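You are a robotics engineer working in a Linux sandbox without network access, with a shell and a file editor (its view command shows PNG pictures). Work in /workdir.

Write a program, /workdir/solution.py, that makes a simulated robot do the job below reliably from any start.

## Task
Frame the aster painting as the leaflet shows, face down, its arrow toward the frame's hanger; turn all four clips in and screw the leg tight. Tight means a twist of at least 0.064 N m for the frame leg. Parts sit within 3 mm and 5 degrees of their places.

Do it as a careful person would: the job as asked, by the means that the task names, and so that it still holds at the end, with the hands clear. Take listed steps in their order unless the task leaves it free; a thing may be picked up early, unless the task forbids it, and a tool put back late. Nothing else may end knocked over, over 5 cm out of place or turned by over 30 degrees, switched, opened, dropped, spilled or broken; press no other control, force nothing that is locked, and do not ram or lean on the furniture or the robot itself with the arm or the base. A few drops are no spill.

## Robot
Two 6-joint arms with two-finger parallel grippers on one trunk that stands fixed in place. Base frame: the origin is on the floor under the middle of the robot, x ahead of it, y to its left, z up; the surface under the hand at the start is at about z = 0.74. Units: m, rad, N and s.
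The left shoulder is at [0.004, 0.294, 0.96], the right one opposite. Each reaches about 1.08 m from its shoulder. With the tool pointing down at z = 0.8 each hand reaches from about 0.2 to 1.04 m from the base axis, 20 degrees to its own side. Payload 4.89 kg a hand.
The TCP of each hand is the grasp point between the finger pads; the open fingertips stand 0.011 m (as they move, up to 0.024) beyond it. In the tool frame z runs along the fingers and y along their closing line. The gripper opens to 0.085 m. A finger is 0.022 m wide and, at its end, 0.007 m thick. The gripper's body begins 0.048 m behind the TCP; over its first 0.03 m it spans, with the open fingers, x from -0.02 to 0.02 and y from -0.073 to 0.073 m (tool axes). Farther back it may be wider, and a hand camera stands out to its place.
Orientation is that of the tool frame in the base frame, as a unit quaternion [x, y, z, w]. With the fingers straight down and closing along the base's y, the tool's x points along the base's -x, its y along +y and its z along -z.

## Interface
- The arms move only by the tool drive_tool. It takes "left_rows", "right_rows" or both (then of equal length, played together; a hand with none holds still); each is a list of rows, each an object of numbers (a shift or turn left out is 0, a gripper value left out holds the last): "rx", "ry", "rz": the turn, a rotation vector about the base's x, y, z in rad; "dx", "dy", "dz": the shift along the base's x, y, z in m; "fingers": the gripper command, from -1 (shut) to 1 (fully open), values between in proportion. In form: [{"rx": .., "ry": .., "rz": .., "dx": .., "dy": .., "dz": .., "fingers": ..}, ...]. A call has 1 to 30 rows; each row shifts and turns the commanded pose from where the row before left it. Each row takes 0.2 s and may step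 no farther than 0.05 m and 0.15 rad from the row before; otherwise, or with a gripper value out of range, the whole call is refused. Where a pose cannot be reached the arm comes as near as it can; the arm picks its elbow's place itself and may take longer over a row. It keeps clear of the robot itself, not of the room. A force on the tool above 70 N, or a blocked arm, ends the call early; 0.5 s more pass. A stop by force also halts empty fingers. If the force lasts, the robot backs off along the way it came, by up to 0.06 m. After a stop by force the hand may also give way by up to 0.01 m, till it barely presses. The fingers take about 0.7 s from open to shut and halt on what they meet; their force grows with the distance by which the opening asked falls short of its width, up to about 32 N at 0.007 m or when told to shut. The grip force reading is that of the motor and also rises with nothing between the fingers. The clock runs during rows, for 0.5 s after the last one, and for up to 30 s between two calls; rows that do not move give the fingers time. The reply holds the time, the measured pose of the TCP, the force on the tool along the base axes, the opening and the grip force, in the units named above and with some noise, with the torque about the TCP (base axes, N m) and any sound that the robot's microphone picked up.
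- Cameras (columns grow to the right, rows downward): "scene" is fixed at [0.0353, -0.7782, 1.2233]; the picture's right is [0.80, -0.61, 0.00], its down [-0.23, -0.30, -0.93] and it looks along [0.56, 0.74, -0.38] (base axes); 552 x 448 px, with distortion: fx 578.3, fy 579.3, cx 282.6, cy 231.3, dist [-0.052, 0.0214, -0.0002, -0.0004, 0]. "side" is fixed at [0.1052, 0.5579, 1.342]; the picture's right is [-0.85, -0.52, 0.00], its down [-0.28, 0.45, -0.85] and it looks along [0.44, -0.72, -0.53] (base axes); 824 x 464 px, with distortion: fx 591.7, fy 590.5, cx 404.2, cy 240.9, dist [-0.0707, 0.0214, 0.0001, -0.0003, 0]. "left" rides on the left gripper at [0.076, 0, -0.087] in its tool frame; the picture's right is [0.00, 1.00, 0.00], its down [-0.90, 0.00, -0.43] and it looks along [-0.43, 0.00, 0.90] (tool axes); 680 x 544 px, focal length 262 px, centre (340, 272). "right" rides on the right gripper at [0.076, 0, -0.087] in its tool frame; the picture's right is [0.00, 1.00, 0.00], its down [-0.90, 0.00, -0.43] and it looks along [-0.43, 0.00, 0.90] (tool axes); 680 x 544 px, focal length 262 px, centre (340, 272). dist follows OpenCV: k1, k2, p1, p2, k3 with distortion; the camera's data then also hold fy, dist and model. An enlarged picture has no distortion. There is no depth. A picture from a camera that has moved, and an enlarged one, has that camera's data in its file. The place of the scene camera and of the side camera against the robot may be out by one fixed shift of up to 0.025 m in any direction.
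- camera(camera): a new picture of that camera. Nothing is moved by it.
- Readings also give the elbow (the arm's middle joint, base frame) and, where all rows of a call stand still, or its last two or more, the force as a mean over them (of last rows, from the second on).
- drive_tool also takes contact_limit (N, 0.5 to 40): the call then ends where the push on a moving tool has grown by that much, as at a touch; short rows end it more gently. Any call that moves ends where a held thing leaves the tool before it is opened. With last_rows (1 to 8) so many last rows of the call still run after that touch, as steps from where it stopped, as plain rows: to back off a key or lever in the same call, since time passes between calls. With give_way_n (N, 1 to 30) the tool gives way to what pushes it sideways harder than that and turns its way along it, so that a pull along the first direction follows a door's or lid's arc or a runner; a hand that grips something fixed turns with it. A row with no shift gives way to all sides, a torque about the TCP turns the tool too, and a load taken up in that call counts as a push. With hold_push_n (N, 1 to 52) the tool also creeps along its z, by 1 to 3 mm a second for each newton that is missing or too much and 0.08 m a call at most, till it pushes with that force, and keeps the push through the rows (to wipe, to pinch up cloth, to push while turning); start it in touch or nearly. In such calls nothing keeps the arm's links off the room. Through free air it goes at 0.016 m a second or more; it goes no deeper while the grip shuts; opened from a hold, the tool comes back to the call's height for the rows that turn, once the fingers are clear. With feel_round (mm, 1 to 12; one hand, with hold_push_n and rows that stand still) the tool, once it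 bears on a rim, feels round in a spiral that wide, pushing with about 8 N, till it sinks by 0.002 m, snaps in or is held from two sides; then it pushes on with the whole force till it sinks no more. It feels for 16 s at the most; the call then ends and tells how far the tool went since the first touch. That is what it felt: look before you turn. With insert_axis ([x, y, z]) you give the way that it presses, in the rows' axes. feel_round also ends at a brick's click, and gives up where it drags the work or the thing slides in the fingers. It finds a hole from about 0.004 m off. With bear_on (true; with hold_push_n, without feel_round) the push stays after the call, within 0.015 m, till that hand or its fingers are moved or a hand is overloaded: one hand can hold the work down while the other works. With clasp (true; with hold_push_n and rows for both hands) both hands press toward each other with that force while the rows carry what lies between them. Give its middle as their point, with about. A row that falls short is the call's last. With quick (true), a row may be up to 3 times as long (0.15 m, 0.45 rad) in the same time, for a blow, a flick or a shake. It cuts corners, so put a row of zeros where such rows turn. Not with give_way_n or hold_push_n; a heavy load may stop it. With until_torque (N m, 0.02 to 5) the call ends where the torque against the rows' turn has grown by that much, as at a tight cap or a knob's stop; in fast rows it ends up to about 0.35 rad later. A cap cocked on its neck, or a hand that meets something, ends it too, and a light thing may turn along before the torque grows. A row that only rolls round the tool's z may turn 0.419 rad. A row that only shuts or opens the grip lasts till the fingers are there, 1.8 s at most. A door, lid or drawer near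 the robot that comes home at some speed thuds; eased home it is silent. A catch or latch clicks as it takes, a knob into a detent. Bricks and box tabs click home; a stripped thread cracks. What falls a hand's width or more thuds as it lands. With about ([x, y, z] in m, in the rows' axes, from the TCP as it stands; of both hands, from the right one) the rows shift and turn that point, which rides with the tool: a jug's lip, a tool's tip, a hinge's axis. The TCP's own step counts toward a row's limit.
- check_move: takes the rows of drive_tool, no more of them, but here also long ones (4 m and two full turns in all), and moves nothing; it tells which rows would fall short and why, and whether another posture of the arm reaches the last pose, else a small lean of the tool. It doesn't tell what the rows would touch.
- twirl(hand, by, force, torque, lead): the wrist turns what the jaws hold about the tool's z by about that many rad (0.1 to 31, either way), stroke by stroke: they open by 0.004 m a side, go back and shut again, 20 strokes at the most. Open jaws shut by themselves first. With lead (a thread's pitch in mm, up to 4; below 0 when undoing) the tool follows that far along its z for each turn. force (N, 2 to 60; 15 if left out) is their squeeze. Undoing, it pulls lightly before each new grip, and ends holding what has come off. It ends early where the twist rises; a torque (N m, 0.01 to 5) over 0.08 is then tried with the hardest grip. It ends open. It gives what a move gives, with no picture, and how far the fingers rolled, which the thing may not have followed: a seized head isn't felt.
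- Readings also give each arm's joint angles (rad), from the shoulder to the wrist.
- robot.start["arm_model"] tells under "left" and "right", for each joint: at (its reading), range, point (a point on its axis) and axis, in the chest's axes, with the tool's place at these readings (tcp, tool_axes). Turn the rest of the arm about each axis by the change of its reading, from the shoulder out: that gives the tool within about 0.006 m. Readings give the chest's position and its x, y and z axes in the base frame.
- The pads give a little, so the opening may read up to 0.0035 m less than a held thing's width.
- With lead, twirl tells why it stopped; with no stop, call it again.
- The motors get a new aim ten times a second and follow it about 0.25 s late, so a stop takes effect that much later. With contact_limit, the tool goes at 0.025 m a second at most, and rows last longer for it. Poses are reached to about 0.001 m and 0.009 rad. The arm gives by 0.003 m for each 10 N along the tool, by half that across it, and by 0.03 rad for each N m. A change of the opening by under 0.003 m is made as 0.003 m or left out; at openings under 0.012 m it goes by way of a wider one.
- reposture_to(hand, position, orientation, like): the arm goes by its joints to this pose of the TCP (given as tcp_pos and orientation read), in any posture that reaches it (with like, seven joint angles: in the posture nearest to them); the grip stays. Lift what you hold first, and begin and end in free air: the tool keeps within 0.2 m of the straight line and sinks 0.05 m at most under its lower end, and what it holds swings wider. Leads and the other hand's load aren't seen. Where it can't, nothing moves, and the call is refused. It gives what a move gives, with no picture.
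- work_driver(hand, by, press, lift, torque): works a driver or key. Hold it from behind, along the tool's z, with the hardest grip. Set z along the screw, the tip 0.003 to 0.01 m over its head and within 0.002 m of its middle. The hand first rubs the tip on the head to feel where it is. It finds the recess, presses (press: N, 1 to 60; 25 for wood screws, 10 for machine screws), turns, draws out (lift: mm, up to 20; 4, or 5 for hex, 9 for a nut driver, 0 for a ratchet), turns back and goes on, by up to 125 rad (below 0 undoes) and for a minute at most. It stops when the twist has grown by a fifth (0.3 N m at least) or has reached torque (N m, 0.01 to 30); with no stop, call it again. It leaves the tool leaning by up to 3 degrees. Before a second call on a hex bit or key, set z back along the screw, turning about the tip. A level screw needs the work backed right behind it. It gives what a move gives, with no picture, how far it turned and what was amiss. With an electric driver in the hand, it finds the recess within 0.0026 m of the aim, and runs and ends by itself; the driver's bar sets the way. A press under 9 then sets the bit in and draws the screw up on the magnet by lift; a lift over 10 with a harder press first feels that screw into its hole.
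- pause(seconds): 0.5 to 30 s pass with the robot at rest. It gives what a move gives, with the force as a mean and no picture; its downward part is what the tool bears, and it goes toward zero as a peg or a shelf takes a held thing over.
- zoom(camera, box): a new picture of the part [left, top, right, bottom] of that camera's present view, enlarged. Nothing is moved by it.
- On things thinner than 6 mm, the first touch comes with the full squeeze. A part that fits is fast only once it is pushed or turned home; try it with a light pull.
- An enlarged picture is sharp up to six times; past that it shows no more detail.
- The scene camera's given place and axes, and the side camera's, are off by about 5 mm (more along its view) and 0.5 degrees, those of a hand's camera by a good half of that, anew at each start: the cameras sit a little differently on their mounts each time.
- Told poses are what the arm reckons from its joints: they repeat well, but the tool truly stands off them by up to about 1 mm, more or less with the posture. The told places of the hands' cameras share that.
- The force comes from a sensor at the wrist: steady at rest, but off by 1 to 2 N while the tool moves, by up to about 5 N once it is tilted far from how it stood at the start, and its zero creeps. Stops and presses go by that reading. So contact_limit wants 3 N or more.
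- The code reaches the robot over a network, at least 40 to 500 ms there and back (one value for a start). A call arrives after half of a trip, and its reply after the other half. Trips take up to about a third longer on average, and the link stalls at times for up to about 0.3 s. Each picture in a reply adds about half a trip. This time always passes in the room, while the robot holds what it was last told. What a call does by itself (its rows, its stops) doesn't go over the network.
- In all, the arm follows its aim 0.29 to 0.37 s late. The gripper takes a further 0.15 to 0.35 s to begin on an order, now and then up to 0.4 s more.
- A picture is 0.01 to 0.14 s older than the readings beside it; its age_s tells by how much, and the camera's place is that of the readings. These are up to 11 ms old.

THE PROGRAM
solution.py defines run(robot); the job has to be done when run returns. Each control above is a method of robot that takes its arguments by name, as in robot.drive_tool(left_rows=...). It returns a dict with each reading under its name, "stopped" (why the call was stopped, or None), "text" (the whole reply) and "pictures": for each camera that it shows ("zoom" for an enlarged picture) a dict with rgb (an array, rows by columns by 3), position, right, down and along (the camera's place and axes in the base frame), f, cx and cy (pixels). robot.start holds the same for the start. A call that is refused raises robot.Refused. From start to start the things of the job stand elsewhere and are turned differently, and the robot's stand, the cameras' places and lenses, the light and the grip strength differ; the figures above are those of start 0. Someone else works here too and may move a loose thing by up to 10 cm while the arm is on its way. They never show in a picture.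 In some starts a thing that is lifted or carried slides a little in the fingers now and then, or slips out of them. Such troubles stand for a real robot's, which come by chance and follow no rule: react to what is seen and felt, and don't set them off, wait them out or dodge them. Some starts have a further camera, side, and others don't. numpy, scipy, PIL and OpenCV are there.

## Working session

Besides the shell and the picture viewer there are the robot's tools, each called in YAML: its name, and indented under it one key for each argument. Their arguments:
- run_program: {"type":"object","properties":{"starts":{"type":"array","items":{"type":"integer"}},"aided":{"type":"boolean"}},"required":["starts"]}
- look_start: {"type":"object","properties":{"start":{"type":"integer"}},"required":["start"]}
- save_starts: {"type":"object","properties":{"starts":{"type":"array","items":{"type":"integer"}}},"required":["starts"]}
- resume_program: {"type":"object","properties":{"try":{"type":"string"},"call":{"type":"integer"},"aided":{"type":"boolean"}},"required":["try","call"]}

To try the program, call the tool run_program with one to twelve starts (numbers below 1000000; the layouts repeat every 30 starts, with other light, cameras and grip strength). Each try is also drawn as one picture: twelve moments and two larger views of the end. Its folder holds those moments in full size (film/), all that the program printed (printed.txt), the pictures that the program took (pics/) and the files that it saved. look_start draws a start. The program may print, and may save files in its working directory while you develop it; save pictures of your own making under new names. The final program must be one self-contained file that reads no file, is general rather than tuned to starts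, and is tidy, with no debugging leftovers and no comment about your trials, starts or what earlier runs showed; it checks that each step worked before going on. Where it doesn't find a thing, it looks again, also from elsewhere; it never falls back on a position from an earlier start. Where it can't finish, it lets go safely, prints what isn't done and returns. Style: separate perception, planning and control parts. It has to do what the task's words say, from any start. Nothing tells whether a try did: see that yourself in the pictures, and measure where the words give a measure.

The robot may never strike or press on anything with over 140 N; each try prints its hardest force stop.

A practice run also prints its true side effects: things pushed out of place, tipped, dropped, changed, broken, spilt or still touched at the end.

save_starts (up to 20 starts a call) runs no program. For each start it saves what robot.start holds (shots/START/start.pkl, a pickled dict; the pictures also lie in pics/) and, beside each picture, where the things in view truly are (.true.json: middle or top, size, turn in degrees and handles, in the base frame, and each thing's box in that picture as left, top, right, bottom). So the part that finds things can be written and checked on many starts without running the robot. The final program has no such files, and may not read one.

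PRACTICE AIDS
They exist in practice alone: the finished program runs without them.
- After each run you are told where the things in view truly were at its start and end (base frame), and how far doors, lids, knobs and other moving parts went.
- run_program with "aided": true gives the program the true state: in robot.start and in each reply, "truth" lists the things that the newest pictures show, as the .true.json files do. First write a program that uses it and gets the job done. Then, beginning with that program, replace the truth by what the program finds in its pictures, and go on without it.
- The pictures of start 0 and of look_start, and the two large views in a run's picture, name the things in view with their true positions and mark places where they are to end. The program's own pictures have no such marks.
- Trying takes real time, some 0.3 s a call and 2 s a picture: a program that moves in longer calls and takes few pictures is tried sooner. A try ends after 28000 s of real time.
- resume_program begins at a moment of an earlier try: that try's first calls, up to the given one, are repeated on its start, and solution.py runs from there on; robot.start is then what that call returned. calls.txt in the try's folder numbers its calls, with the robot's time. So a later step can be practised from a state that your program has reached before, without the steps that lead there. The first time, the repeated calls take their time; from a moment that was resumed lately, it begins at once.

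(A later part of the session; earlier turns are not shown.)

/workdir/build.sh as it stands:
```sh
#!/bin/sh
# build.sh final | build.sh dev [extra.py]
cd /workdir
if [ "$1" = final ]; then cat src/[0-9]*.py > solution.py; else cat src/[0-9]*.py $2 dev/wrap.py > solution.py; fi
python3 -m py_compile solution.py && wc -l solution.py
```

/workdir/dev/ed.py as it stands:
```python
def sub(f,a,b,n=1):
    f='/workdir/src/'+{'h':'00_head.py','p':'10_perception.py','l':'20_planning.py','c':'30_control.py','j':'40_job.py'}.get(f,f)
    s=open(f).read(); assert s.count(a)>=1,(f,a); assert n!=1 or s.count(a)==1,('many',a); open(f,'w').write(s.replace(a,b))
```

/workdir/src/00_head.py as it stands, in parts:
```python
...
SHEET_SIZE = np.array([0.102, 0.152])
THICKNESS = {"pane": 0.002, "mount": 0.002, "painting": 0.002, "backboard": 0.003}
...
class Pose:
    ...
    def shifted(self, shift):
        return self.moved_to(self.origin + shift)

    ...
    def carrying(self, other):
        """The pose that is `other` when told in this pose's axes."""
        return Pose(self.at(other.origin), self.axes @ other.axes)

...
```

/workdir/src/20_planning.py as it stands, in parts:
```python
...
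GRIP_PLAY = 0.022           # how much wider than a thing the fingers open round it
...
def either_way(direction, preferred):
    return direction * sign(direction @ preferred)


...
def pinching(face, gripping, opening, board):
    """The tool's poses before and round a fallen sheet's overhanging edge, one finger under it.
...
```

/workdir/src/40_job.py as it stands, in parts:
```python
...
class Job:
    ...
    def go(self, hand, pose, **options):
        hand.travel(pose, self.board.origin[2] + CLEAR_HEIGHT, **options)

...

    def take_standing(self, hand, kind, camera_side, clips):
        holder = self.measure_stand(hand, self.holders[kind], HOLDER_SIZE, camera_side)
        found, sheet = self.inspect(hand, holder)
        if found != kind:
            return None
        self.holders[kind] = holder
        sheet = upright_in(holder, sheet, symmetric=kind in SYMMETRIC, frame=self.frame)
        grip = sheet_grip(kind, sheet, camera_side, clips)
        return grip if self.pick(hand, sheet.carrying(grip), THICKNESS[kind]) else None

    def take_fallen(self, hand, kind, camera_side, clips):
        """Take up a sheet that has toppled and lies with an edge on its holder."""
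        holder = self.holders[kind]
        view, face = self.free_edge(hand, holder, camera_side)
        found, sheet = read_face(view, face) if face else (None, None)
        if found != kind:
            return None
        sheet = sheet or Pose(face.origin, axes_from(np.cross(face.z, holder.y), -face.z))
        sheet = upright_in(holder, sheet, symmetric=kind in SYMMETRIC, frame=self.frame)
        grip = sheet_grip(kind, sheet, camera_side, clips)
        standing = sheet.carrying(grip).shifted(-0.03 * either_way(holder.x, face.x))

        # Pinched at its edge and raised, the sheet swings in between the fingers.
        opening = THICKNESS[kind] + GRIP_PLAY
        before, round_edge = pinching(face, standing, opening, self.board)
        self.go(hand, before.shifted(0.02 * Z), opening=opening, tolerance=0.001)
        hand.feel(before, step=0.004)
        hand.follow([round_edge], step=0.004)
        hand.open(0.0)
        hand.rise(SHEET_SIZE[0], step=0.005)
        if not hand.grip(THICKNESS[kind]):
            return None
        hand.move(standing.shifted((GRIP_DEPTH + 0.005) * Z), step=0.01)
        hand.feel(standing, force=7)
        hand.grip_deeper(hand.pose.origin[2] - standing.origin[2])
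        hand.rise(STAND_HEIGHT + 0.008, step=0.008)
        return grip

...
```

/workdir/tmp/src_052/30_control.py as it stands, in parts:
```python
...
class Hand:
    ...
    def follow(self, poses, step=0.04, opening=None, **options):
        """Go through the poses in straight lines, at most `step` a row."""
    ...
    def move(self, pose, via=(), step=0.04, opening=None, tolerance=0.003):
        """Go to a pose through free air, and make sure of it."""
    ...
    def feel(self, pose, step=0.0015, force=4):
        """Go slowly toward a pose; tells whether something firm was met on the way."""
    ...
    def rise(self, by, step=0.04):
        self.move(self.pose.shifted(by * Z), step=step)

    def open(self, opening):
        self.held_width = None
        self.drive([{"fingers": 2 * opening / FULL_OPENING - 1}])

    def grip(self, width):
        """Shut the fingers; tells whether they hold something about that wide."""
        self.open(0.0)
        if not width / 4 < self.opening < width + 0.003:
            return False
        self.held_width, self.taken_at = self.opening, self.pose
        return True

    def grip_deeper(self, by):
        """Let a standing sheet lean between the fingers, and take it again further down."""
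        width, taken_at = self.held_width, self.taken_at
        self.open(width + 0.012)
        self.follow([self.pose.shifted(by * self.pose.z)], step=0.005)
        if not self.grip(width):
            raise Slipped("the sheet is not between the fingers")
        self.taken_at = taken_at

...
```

run_program:
  starts: [3,9,13,14,15,16]
  aided: true

```text
start 3: the program ran to its end; ended at 267 s after 126 calls; force stops 0; side effects: none; picture: runs/063_start3/film.png
truly, at the start (base frame, m): acrylic pane middle [0.295, -0.225, 0.799], turned -90.0 degrees; window mount middle [0.43, 0.255, 0.799], turned -90.0 degrees; aster painting middle [0.43, -0.225, 0.799], turned -90.0 degrees; frame backboard middle [0.291, 0.255, 0.799], turned -90.0 degrees; frame leg middle [0.26, -0.055, 0.788], turned -90.0 degrees; picture frame leaflet middle [0.657, 0.018, 0.873], turned -87.0 degrees; right turn clip middle [0.398, -0.068, 0.767], turned to 0.0 degrees (shut 0.0, open 90.0); left turn clip middle [0.402, 0.098, 0.767], turned to 0.0 degrees (shut 0.0, open 90.0); far turn clip middle [0.458, 0.047, 0.767], turned to 0.0 degrees (shut 0.0, open 90.0); near turn clip middle [0.342, -0.033, 0.767], turned to 0.0 degrees (shut 0.0, open 90.0); picture frame middle [0.4, 0.015, 0.757], turned -90.0 degrees; picture frame drawing board middle [0.37, 0.015, 0.75], turned -90.0 degrees
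truly, at the end (base frame, m): acrylic pane middle [0.4, 0.017, 0.755], turned -90.0 degrees; window mount middle [0.369, 0.255, 0.749], turned -90.0 degrees; aster painting middle [0.43, -0.225, 0.799], turned -90.0 degrees; frame backboard middle [0.29, 0.255, 0.799], turned -90.0 degrees; frame leg middle [0.26, -0.055, 0.788], turned -90.0 degrees; left turn clip middle [0.403, 0.101, 0.767], turned to 0.0 degrees (shut 0.0, open 90.0); right turn clip middle [0.398, -0.065, 0.767], turned to 0.0 degrees (shut 0.0, open 90.0); near turn clip middle [0.342, -0.031, 0.767], turned to 0.0 degrees (shut 0.0, open 90.0); far turn clip middle [0.458, 0.049, 0.767], turned to 0.0 degrees (shut 0.0, open 90.0)
truly, parts that move: right turn clip turns from 0 (shut) to 90 (open) degrees: 0 at the start, 0 to 0 on the way, 0 at the end; left turn clip turns from 0 (shut) to 90 (open) degrees: 0 at the start, 0 to 0 on the way, 0 at the end; far turn clip turns from 0 (shut) to 90 (open) degrees: 0 at the start, 0 to 0 on the way, 0 at the end; near turn clip turns from 0 (shut) to 90 (open) degrees: 0 at the start, 0 to 0 on the way, 0 at the end
mount call 98 [-61.   1. -11.] 0
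The mount has slipped.
Stopped: dev: no more surveys. Not done: laying in the mount, laying in the painting, laying in the backboard, turning the clips in, screwing the leg on.

start 9: the program ran to its end; ended at 414 s after 193 calls; force stops 0; side effects: none; picture: runs/063_start9/film.png
truly, at the start (base frame, m): acrylic pane middle [0.295, -0.225, 0.799], turned -90.0 degrees; window mount middle [0.43, 0.255, 0.799], turned -90.0 degrees; aster painting middle [0.43, -0.225, 0.799], turned -90.0 degrees; frame backboard middle [0.291, 0.255, 0.799], turned -90.0 degrees; frame leg middle [0.26, -0.055, 0.788], turned -90.0 degrees; picture frame leaflet middle [0.681, 0.052, 0.873], turned -85.0 degrees; far turn clip middle [0.458, 0.047, 0.767], turned to 0.0 degrees (shut 0.0, open 90.0); left turn clip middle [0.402, 0.098, 0.767], turned to 0.0 degrees (shut 0.0, open 90.0); picture frame middle [0.4, 0.015, 0.757], turned -90.0 degrees; right turn clip middle [0.398, -0.068, 0.767], turned to 0.0 degrees (shut 0.0, open 90.0); light switch rocker middle [0.986, 0.35, 1.143], turned to 7.0 degrees (shut -7.0, open 7.0); picture frame drawing board middle [0.37, 0.015, 0.75], turned -90.0 degrees
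truly, at the end (base frame, m): acrylic pane middle [0.402, 0.013, 0.755], turned -90.0 degrees; window mount middle [0.402, 0.012, 0.757], turned -90.0 degrees; aster painting middle [0.492, -0.225, 0.749], turned -90.0 degrees; frame backboard middle [0.29, 0.255, 0.799], turned -90.0 degrees; frame leg middle [0.26, -0.055, 0.788], turned -90.0 degrees; right turn clip middle [0.399, -0.07, 0.767], turned to 0.0 degrees (shut 0.0, open 90.0); left turn clip middle [0.404, 0.096, 0.767], turned to 0.0 degrees (shut 0.0, open 90.0); near turn clip middle [0.343, -0.035, 0.767], turned to 0.0 degrees (shut 0.0, open 90.0); far turn clip middle [0.46, 0.044, 0.767], turned to 0.0 degrees (shut 0.0, open 90.0)
truly, parts that move: far turn clip turns from 0 (shut) to 90 (open) degrees: 0 at the start, 0 to 0 on the way, 0 at the end; left turn clip turns from 0 (shut) to 90 (open) degrees: 0 at the start, 0 to 0 on the way, 0 at the end; right turn clip turns from 0 (shut) to 90 (open) degrees: 0 at the start, 0 to 0 on the way, 0 at the end; light switch rocker turns from -7 (shut) to 7 (open) degrees: 7 at the start, 7 to 7 on the way, 7 at the end; near turn clip turns from 0 (shut) to 90 (open) degrees: 0 at the start, 0 to 0 on the way, 0 at the end
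mount call 98 [-54.  -0.  -6.] 7
The mount has slipped.
painting call 165 [ 61.  -1. -12.] 180
The painting has slipped.
Stopped: dev: no more surveys. Not done: laying in the painting, laying in the backboard, turning the clips in, screwing the leg on.

start 13: the program ran to its end; ended at 615 s after 251 calls; force stops 0; side effects: none; picture: runs/063_start13/film.png
truly, at the start (base frame, m): acrylic pane middle [0.345, -0.225, 0.799], turned -90.0 degrees; window mount middle [0.48, 0.255, 0.799], turned -90.0 degrees; aster painting middle [0.48, -0.225, 0.799], turned -90.0 degrees; frame backboard middle [0.341, 0.255, 0.799], turned -90.0 degrees; frame leg middle [0.31, -0.055, 0.788], turned -90.0 degrees; picture frame leaflet middle [0.699, 0.122, 0.873], turned -91.0 degrees; right turn clip middle [0.448, -0.068, 0.767], turned to 0.0 degrees (shut 0.0, open 90.0); left turn clip middle [0.452, 0.098, 0.767], turned to 0.0 degrees (shut 0.0, open 90.0); far turn clip middle [0.508, 0.047, 0.767], turned to 0.0 degrees (shut 0.0, open 90.0); near turn clip middle [0.392, -0.033, 0.767], turned to 0.0 degrees (shut 0.0, open 90.0); picture frame middle [0.45, 0.015, 0.757], turned -90.0 degrees
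truly, at the end (base frame, m): acrylic pane middle [0.451, 0.014, 0.755], turned -90.0 degrees; window mount middle [0.45, 0.015, 0.757], turned -90.0 degrees; aster painting middle [0.45, 0.014, 0.759], turned -90.0 degrees; frame backboard middle [0.34, 0.255, 0.799], turned -90.0 degrees; frame leg middle [0.31, -0.055, 0.788], turned -90.0 degrees; right turn clip middle [0.448, -0.069, 0.767], turned to 0.0 degrees (shut 0.0, open 90.0); left turn clip middle [0.453, 0.097, 0.767], turned to 0.0 degrees (shut 0.0, open 90.0); near turn clip middle [0.392, -0.034, 0.767], turned to 0.0 degrees (shut 0.0, open 90.0); picture frame leaflet middle [0.699, 0.122, 0.873], turned -91.0 degrees; far turn clip middle [0.509, 0.045, 0.767], turned to 0.0 degrees (shut 0.0, open 90.0)
truly, parts that move: right turn clip turns from 0 (shut) to 90 (open) degrees: 0 at the start, 0 to 0 on the way, 0 at the end; left turn clip turns from 0 (shut) to 90 (open) degrees: 0 at the start, 0 to 0 on the way, 0 at the end; far turn clip turns from 0 (shut) to 90 (open) degrees: 0 at the start, 0 to 0 on the way, 0 at the end; near turn clip turns from 0 (shut) to 90 (open) degrees: 0 at the start, 0 to 0 on the way, 0 at the end
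mount call 99 [-55.  -1.  -5.] 7
The mount has slipped.
painting call 177 [ 1. -1. 39.] 92
The painting has slipped.
painting call 188 [-56.   1.  -5.] 7
The painting has slipped.
The painting is framed, the clips are turned in and the leg is tight.

start 14: the program ran to its end; ended at 571 s after 240 calls; force stops 0; side effects: none; picture: runs/063_start14/film.png
truly, at the start (base frame, m): acrylic pane middle [0.345, -0.325, 0.799], turned -90.0 degrees; window mount middle [0.48, 0.155, 0.799], turned -90.0 degrees; aster painting middle [0.48, -0.325, 0.799], turned -90.0 degrees; frame backboard middle [0.341, 0.155, 0.799], turned -90.0 degrees; frame leg middle [0.31, -0.155, 0.788], turned -90.0 degrees; far turn clip middle [0.508, -0.053, 0.767], turned to 0.0 degrees (shut 0.0, open 90.0); left turn clip middle [0.452, -0.002, 0.767], turned to 0.0 degrees (shut 0.0, open 90.0); picture frame leaflet middle [0.734, -0.173, 0.873], turned -95.0 degrees; right turn clip middle [0.448, -0.168, 0.767], turned to 0.0 degrees (shut 0.0, open 90.0); picture frame middle [0.45, -0.085, 0.757], turned -90.0 degrees; picture frame drawing board middle [0.42, -0.085, 0.75], turned -90.0 degrees; near turn clip middle [0.392, -0.133, 0.767], turned to 0.0 degrees (shut 0.0, open 90.0)
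truly, at the end (base frame, m): acrylic pane middle [0.451, -0.086, 0.755], turned -90.0 degrees; window mount middle [0.451, -0.085, 0.757], turned -90.0 degrees; aster painting middle [0.45, -0.085, 0.759], turned -90.0 degrees; frame backboard middle [0.34, 0.155, 0.799], turned -90.0 degrees; frame leg middle [0.31, -0.155, 0.788], turned -90.0 degrees; left turn clip middle [0.453, -0.003, 0.767], turned to 0.0 degrees (shut 0.0, open 90.0); right turn clip middle [0.449, -0.169, 0.767], turned to 0.0 degrees (shut 0.0, open 90.0); near turn clip middle [0.393, -0.134, 0.767], turned to 0.0 degrees (shut 0.0, open 90.0); far turn clip middle [0.508, -0.054, 0.767], turned to 0.0 degrees (shut 0.0, open 90.0)
truly, parts that move: far turn clip turns from 0 (shut) to 90 (open) degrees: 0 at the start, 0 to 0 on the way, 0 at the end; left turn clip turns from 0 (shut) to 90 (open) degrees: 0 at the start, 0 to 0 on the way, 0 at the end; right turn clip turns from 0 (shut) to 90 (open) degrees: 0 at the start, 0 to 0 on the way, 0 at the end; near turn clip turns from 0 (shut) to 90 (open) degrees: 0 at the start, 0 to 0 on the way, 0 at the end
mount call 97 [-55.  -0.  -5.] 7
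The mount has slipped.
painting call 172 [57.  1. -6.] 172
The painting has slipped.
The painting is framed, the clips are turned in and the leg is tight.

start 15: the program ran to its end; ended at 537 s after 236 calls; force stops 0; side effects: none; picture: runs/063_start15/film.png
truly, at the start (base frame, m): acrylic pane middle [0.295, -0.175, 0.799], turned -90.0 degrees; window mount middle [0.43, 0.305, 0.799], turned -90.0 degrees; aster painting middle [0.43, -0.175, 0.799], turned -90.0 degrees; frame backboard middle [0.291, 0.305, 0.799], turned -90.0 degrees; frame leg middle [0.26, -0.005, 0.788], turned -90.0 degrees; picture frame leaflet middle [0.688, 0.095, 0.873], turned -97.0 degrees; right turn clip middle [0.398, -0.018, 0.767], turned to 0.0 degrees (shut 0.0, open 90.0); far turn clip middle [0.458, 0.097, 0.767], turned to 0.0 degrees (shut 0.0, open 90.0); left turn clip middle [0.402, 0.148, 0.767], turned to 0.0 degrees (shut 0.0, open 90.0); picture frame middle [0.4, 0.065, 0.757], turned -90.0 degrees; near turn clip middle [0.342, 0.017, 0.767], turned to 0.0 degrees (shut 0.0, open 90.0); light switch rocker middle [0.986, 0.4, 1.143], turned to 7.0 degrees (shut -7.0, open 7.0); picture frame drawing board middle [0.37, 0.065, 0.75], turned -90.0 degrees
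truly, at the end (base frame, m): acrylic pane middle [0.401, 0.062, 0.755], turned -90.0 degrees; window mount middle [0.4, 0.062, 0.757], turned -90.0 degrees; aster painting middle [0.4, 0.062, 0.759], turned -90.0 degrees; frame backboard middle [0.29, 0.305, 0.799], turned -90.0 degrees; frame leg middle [0.26, -0.005, 0.788], turned -90.0 degrees; left turn clip middle [0.402, 0.145, 0.767], turned to 0.0 degrees (shut 0.0, open 90.0); right turn clip middle [0.398, -0.021, 0.767], turned to 0.0 degrees (shut 0.0, open 90.0); near turn clip middle [0.343, 0.013, 0.767], turned to 0.0 degrees (shut 0.0, open 90.0); far turn clip middle [0.458, 0.093, 0.767], turned to 0.0 degrees (shut 0.0, open 90.0)
truly, parts that move: right turn clip turns from 0 (shut) to 90 (open) degrees: 0 at the start, 0 to 0 on the way, 0 at the end; far turn clip turns from 0 (shut) to 90 (open) degrees: 0 at the start, 0 to 0 on the way, 0 at the end; left turn clip turns from 0 (shut) to 90 (open) degrees: 0 at the start, 0 to 0 on the way, 0 at the end; near turn clip turns from 0 (shut) to 90 (open) degrees: 0 at the start, 0 to 0 on the way, 0 at the end; light switch rocker turns from -7 (shut) to 7 (open) degrees: 7 at the start, 7 to 7 on the way, 7 at the end
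mount call 96 [-54.  -0.  -5.] 7
The mount has slipped.
painting call 164 [ 1.  1. 39.] 92
The painting has slipped.
painting call 176 [57.  1. -6.] 172
The painting has slipped.
The painting is framed, the clips are turned in and the leg is tight.

start 16: the program ran to its end; ended at 273 s after 126 calls; force stops 0; side effects: none; picture: runs/063_start16/film.png
truly, at the start (base frame, m): acrylic pane middle [0.295, -0.175, 0.799], turned -90.0 degrees; window mount middle [0.43, 0.305, 0.799], turned -90.0 degrees; aster painting middle [0.43, -0.175, 0.799], turned -90.0 degrees; frame backboard middle [0.291, 0.305, 0.799], turned -90.0 degrees; frame leg middle [0.26, -0.005, 0.788], turned -90.0 degrees; picture frame leaflet middle [0.693, 0.04, 0.873], turned -92.0 degrees; left turn clip middle [0.402, 0.148, 0.767], turned to 0.0 degrees (shut 0.0, open 90.0); right turn clip middle [0.398, -0.018, 0.767], turned to 0.0 degrees (shut 0.0, open 90.0); far turn clip middle [0.458, 0.097, 0.767], turned to 0.0 degrees (shut 0.0, open 90.0); near turn clip middle [0.342, 0.017, 0.767], turned to 0.0 degrees (shut 0.0, open 90.0); picture frame middle [0.4, 0.065, 0.757], turned -90.0 degrees; picture frame drawing board middle [0.37, 0.065, 0.75], turned -90.0 degrees
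truly, at the end (base frame, m): acrylic pane middle [0.401, 0.064, 0.755], turned -90.0 degrees; window mount middle [0.491, 0.305, 0.749], turned -90.0 degrees; aster painting middle [0.43, -0.175, 0.799], turned -90.0 degrees; frame backboard middle [0.29, 0.305, 0.799], turned -90.0 degrees; frame leg middle [0.26, -0.005, 0.788], turned -90.0 degrees; left turn clip middle [0.403, 0.146, 0.767], turned to 0.0 degrees (shut 0.0, open 90.0); right turn clip middle [0.398, -0.02, 0.767], turned to 0.0 degrees (shut 0.0, open 90.0); near turn clip middle [0.342, 0.014, 0.767], turned to 0.0 degrees (shut 0.0, open 90.0); far turn clip middle [0.458, 0.094, 0.767], turned to 0.0 degrees (shut 0.0, open 90.0)
truly, parts that move: left turn clip turns from 0 (shut) to 90 (open) degrees: 0 at the start, 0 to 0 on the way, 0 at the end; right turn clip turns from 0 (shut) to 90 (open) degrees: 0 at the start, 0 to 0 on the way, 0 at the end; far turn clip turns from 0 (shut) to 90 (open) degrees: 0 at the start, 0 to 0 on the way, 0 at the end; near turn clip turns from 0 (shut) to 90 (open) degrees: 0 at the start, 0 to 0 on the way, 0 at the end
mount call 98 [ 61.   1. -11.] 180
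The mount has slipped.
Stopped: dev: no more surveys. Not done: laying in the mount, laying in the painting, laying in the backboard, turning the clips in, screwing the leg on.
```

```bash
cd /workdir/dev; python3 - <<'E'
from ed import sub
sub('j','''        standing = sheet.carrying(grip).shifted(-0.03 * either_way(holder.x, face.x))

        # Pinched at its edge and raised, the sheet swings in between the fingers.
        opening = THICKNESS[kind] + GRIP_PLAY
        before, round_edge = pinching(face, standing, opening, self.board)
        self.go(hand, before.shifted(0.02 * Z), opening=opening, tolerance=0.001)
        hand.feel(before, step=0.004)
        hand.follow([round_edge], step=0.004)
        hand.open(0.0)
        hand.rise(SHEET_SIZE[0], step=0.005)
        if not hand.grip(THICKNESS[kind]):
            return None
        hand.move(standing''','''        in_slot, opening = sheet.carrying(grip), THICKNESS[kind] + GRIP_PLAY
        before, round_edge = pinching(face, in_slot, opening, self.board)
        self.go(hand, before.shifted(0.02 * Z), opening=opening, tolerance=0.001)
        if not hand.pinch_up(before, round_edge, THICKNESS[kind]):
            return None
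        hand.taken_at = in_slot

        # Stood on the board beside its holder, the sheet can be gripped as usual.
        standing = in_slot.shifted(-0.03 * either_way(holder.x, face.x))
        hand.move(standing''')
sub('c','''    def grip_deeper(self, by):''','''    def pinch_up(self, before, round_edge, width):
        """Raise a lying sheet by its edge till it hangs between the fingers; tells whether it does."""
        self.feel(before, step=0.004)
        self.follow([round_edge], step=0.004)
        self.open(0.0)
        self.rise(SHEET_SIZE[0], step=0.005)
        return self.grip(width)

    def grip_deeper(self, by):''')
sub('c','''        """Raise a lying sheet by its edge till it hangs between the fingers; tells whether it does."""''',
'''        """Raise a lying sheet by its edge; tells whether it has swung in between the fingers."""''')
sub('j','''    def take_standing(self, hand, kind, camera_side, clips):
''','''    def take_standing(self, hand, kind, camera_side, clips):
        """Draw a sheet out of its holder's slot."""
''')
E
cd ..; awk 'length>100' src/*.py; sed -n 205,275p src/40_job.py; python3 -m pyflakes --version 2>/dev/null
```

```text
        raise Failed(f"the {kind} can't be brought into the frame")

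    def take_sheet(self, kind):
        """Take a sheet from its holder; returns the hand and its pose in the sheet's axes."""
        if kind not in self.holders:
            return None
        hand = self.hand_for(self.holders[kind].origin)
        clips = self.see_clips(hand) if kind == "backboard" else []
        camera_side = either_way(self.holders[kind].y, hand.easy)
        grip = (self.take_standing(hand, kind, camera_side, clips)
                or self.take_fallen(hand, kind, camera_side, clips))
        return grip and (hand, grip)

    def take_standing(self, hand, kind, camera_side, clips):
        """Draw a sheet out of its holder's slot."""
        holder = self.measure_stand(hand, self.holders[kind], HOLDER_SIZE, camera_side)
        found, sheet = self.inspect(hand, holder)
        if found != kind:
            return None
        self.holders[kind] = holder
        sheet = upright_in(holder, sheet, symmetric=kind in SYMMETRIC, frame=self.frame)
        grip = sheet_grip(kind, sheet, camera_side, clips)
        return grip if self.pick(hand, sheet.carrying(grip), THICKNESS[kind]) else None

    def take_fallen(self, hand, kind, camera_side, clips):
        """Take up a sheet that has toppled and lies with an edge on its holder."""
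        holder = self.holders[kind]
        view, face = self.free_edge(hand, holder, camera_side)
        found, sheet = read_face(view, face) if face else (None, None)
        if found != kind:
            return None
        sheet = sheet or Pose(face.origin, axes_from(np.cross(face.z, holder.y), -face.z))
        sheet = upright_in(holder, sheet, symmetric=kind in SYMMETRIC, frame=self.frame)
        grip = sheet_grip(kind, sheet, camera_side, clips)
        in_slot, opening = sheet.carrying(grip), THICKNESS[kind] + GRIP_PLAY
        before, round_edge = pinching(face, in_slot, opening, self.board)
        self.go(hand, before.shifted(0.02 * Z), opening=opening, tolerance=0.001)
        if not hand.pinch_up(before, round_edge, THICKNESS[kind]):
            return None
        hand.taken_at = in_slot

        # Stood on the board beside its holder, the sheet can be gripped as usual.
        standing = in_slot.shifted(-0.03 * either_way(holder.x, face.x))
        hand.move(standing.shifted((GRIP_DEPTH + 0.005) * Z), step=0.01)
        hand.feel(standing, force=7)
        hand.grip_deeper(hand.pose.origin[2] - standing.origin[2])
        hand.rise(STAND_HEIGHT + 0.008, step=0.008)
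        return grip

    def free_edge(self, hand, holder, camera_side):
        """Draw a fallen sheet on till it overhangs its holder; returns a view and its face."""
        tour = facing_holder(holder, hand.easy, from_behind=True), over_stand(holder, camera_side)
        for _ in range(4):
            views = [self.look_from(hand, pose) for pose in tour]
            face = fit_fallen(views, holder)
            if face is None:
                break
            spot, shift = drawing_over(face, holder)
            if np.linalg.norm(shift) < 0.003:
                return views[-1], face
            top = self.board.origin[2] + STAND_HEIGHT
            if hand.height_under(spot, camera_side, top - 0.006, top + 0.015) is None:
                break       # it lies flat
            hand.drag([hand.pose.shifted(shift)], step=0.002)
        return None, None

    def lay_down(self, hand, kind, grip):
        plan = LayDown(kind, grip, self.frame)
        if not any(self.stand_in_frame(hand, kind, plan) for _ in range(3)):
            raise Failed(f"the {kind} doesn't go into the frame")
        hand.follow([plan.upright(plan.afloat), *plan.leaning_over()])
```

```bash
cd /workdir; ./build.sh final; cp solution.py tmp/solution_064.py; rm -rf tmp/src_064; cp -r src tmp/src_064
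```

```text
1496 solution.py
```

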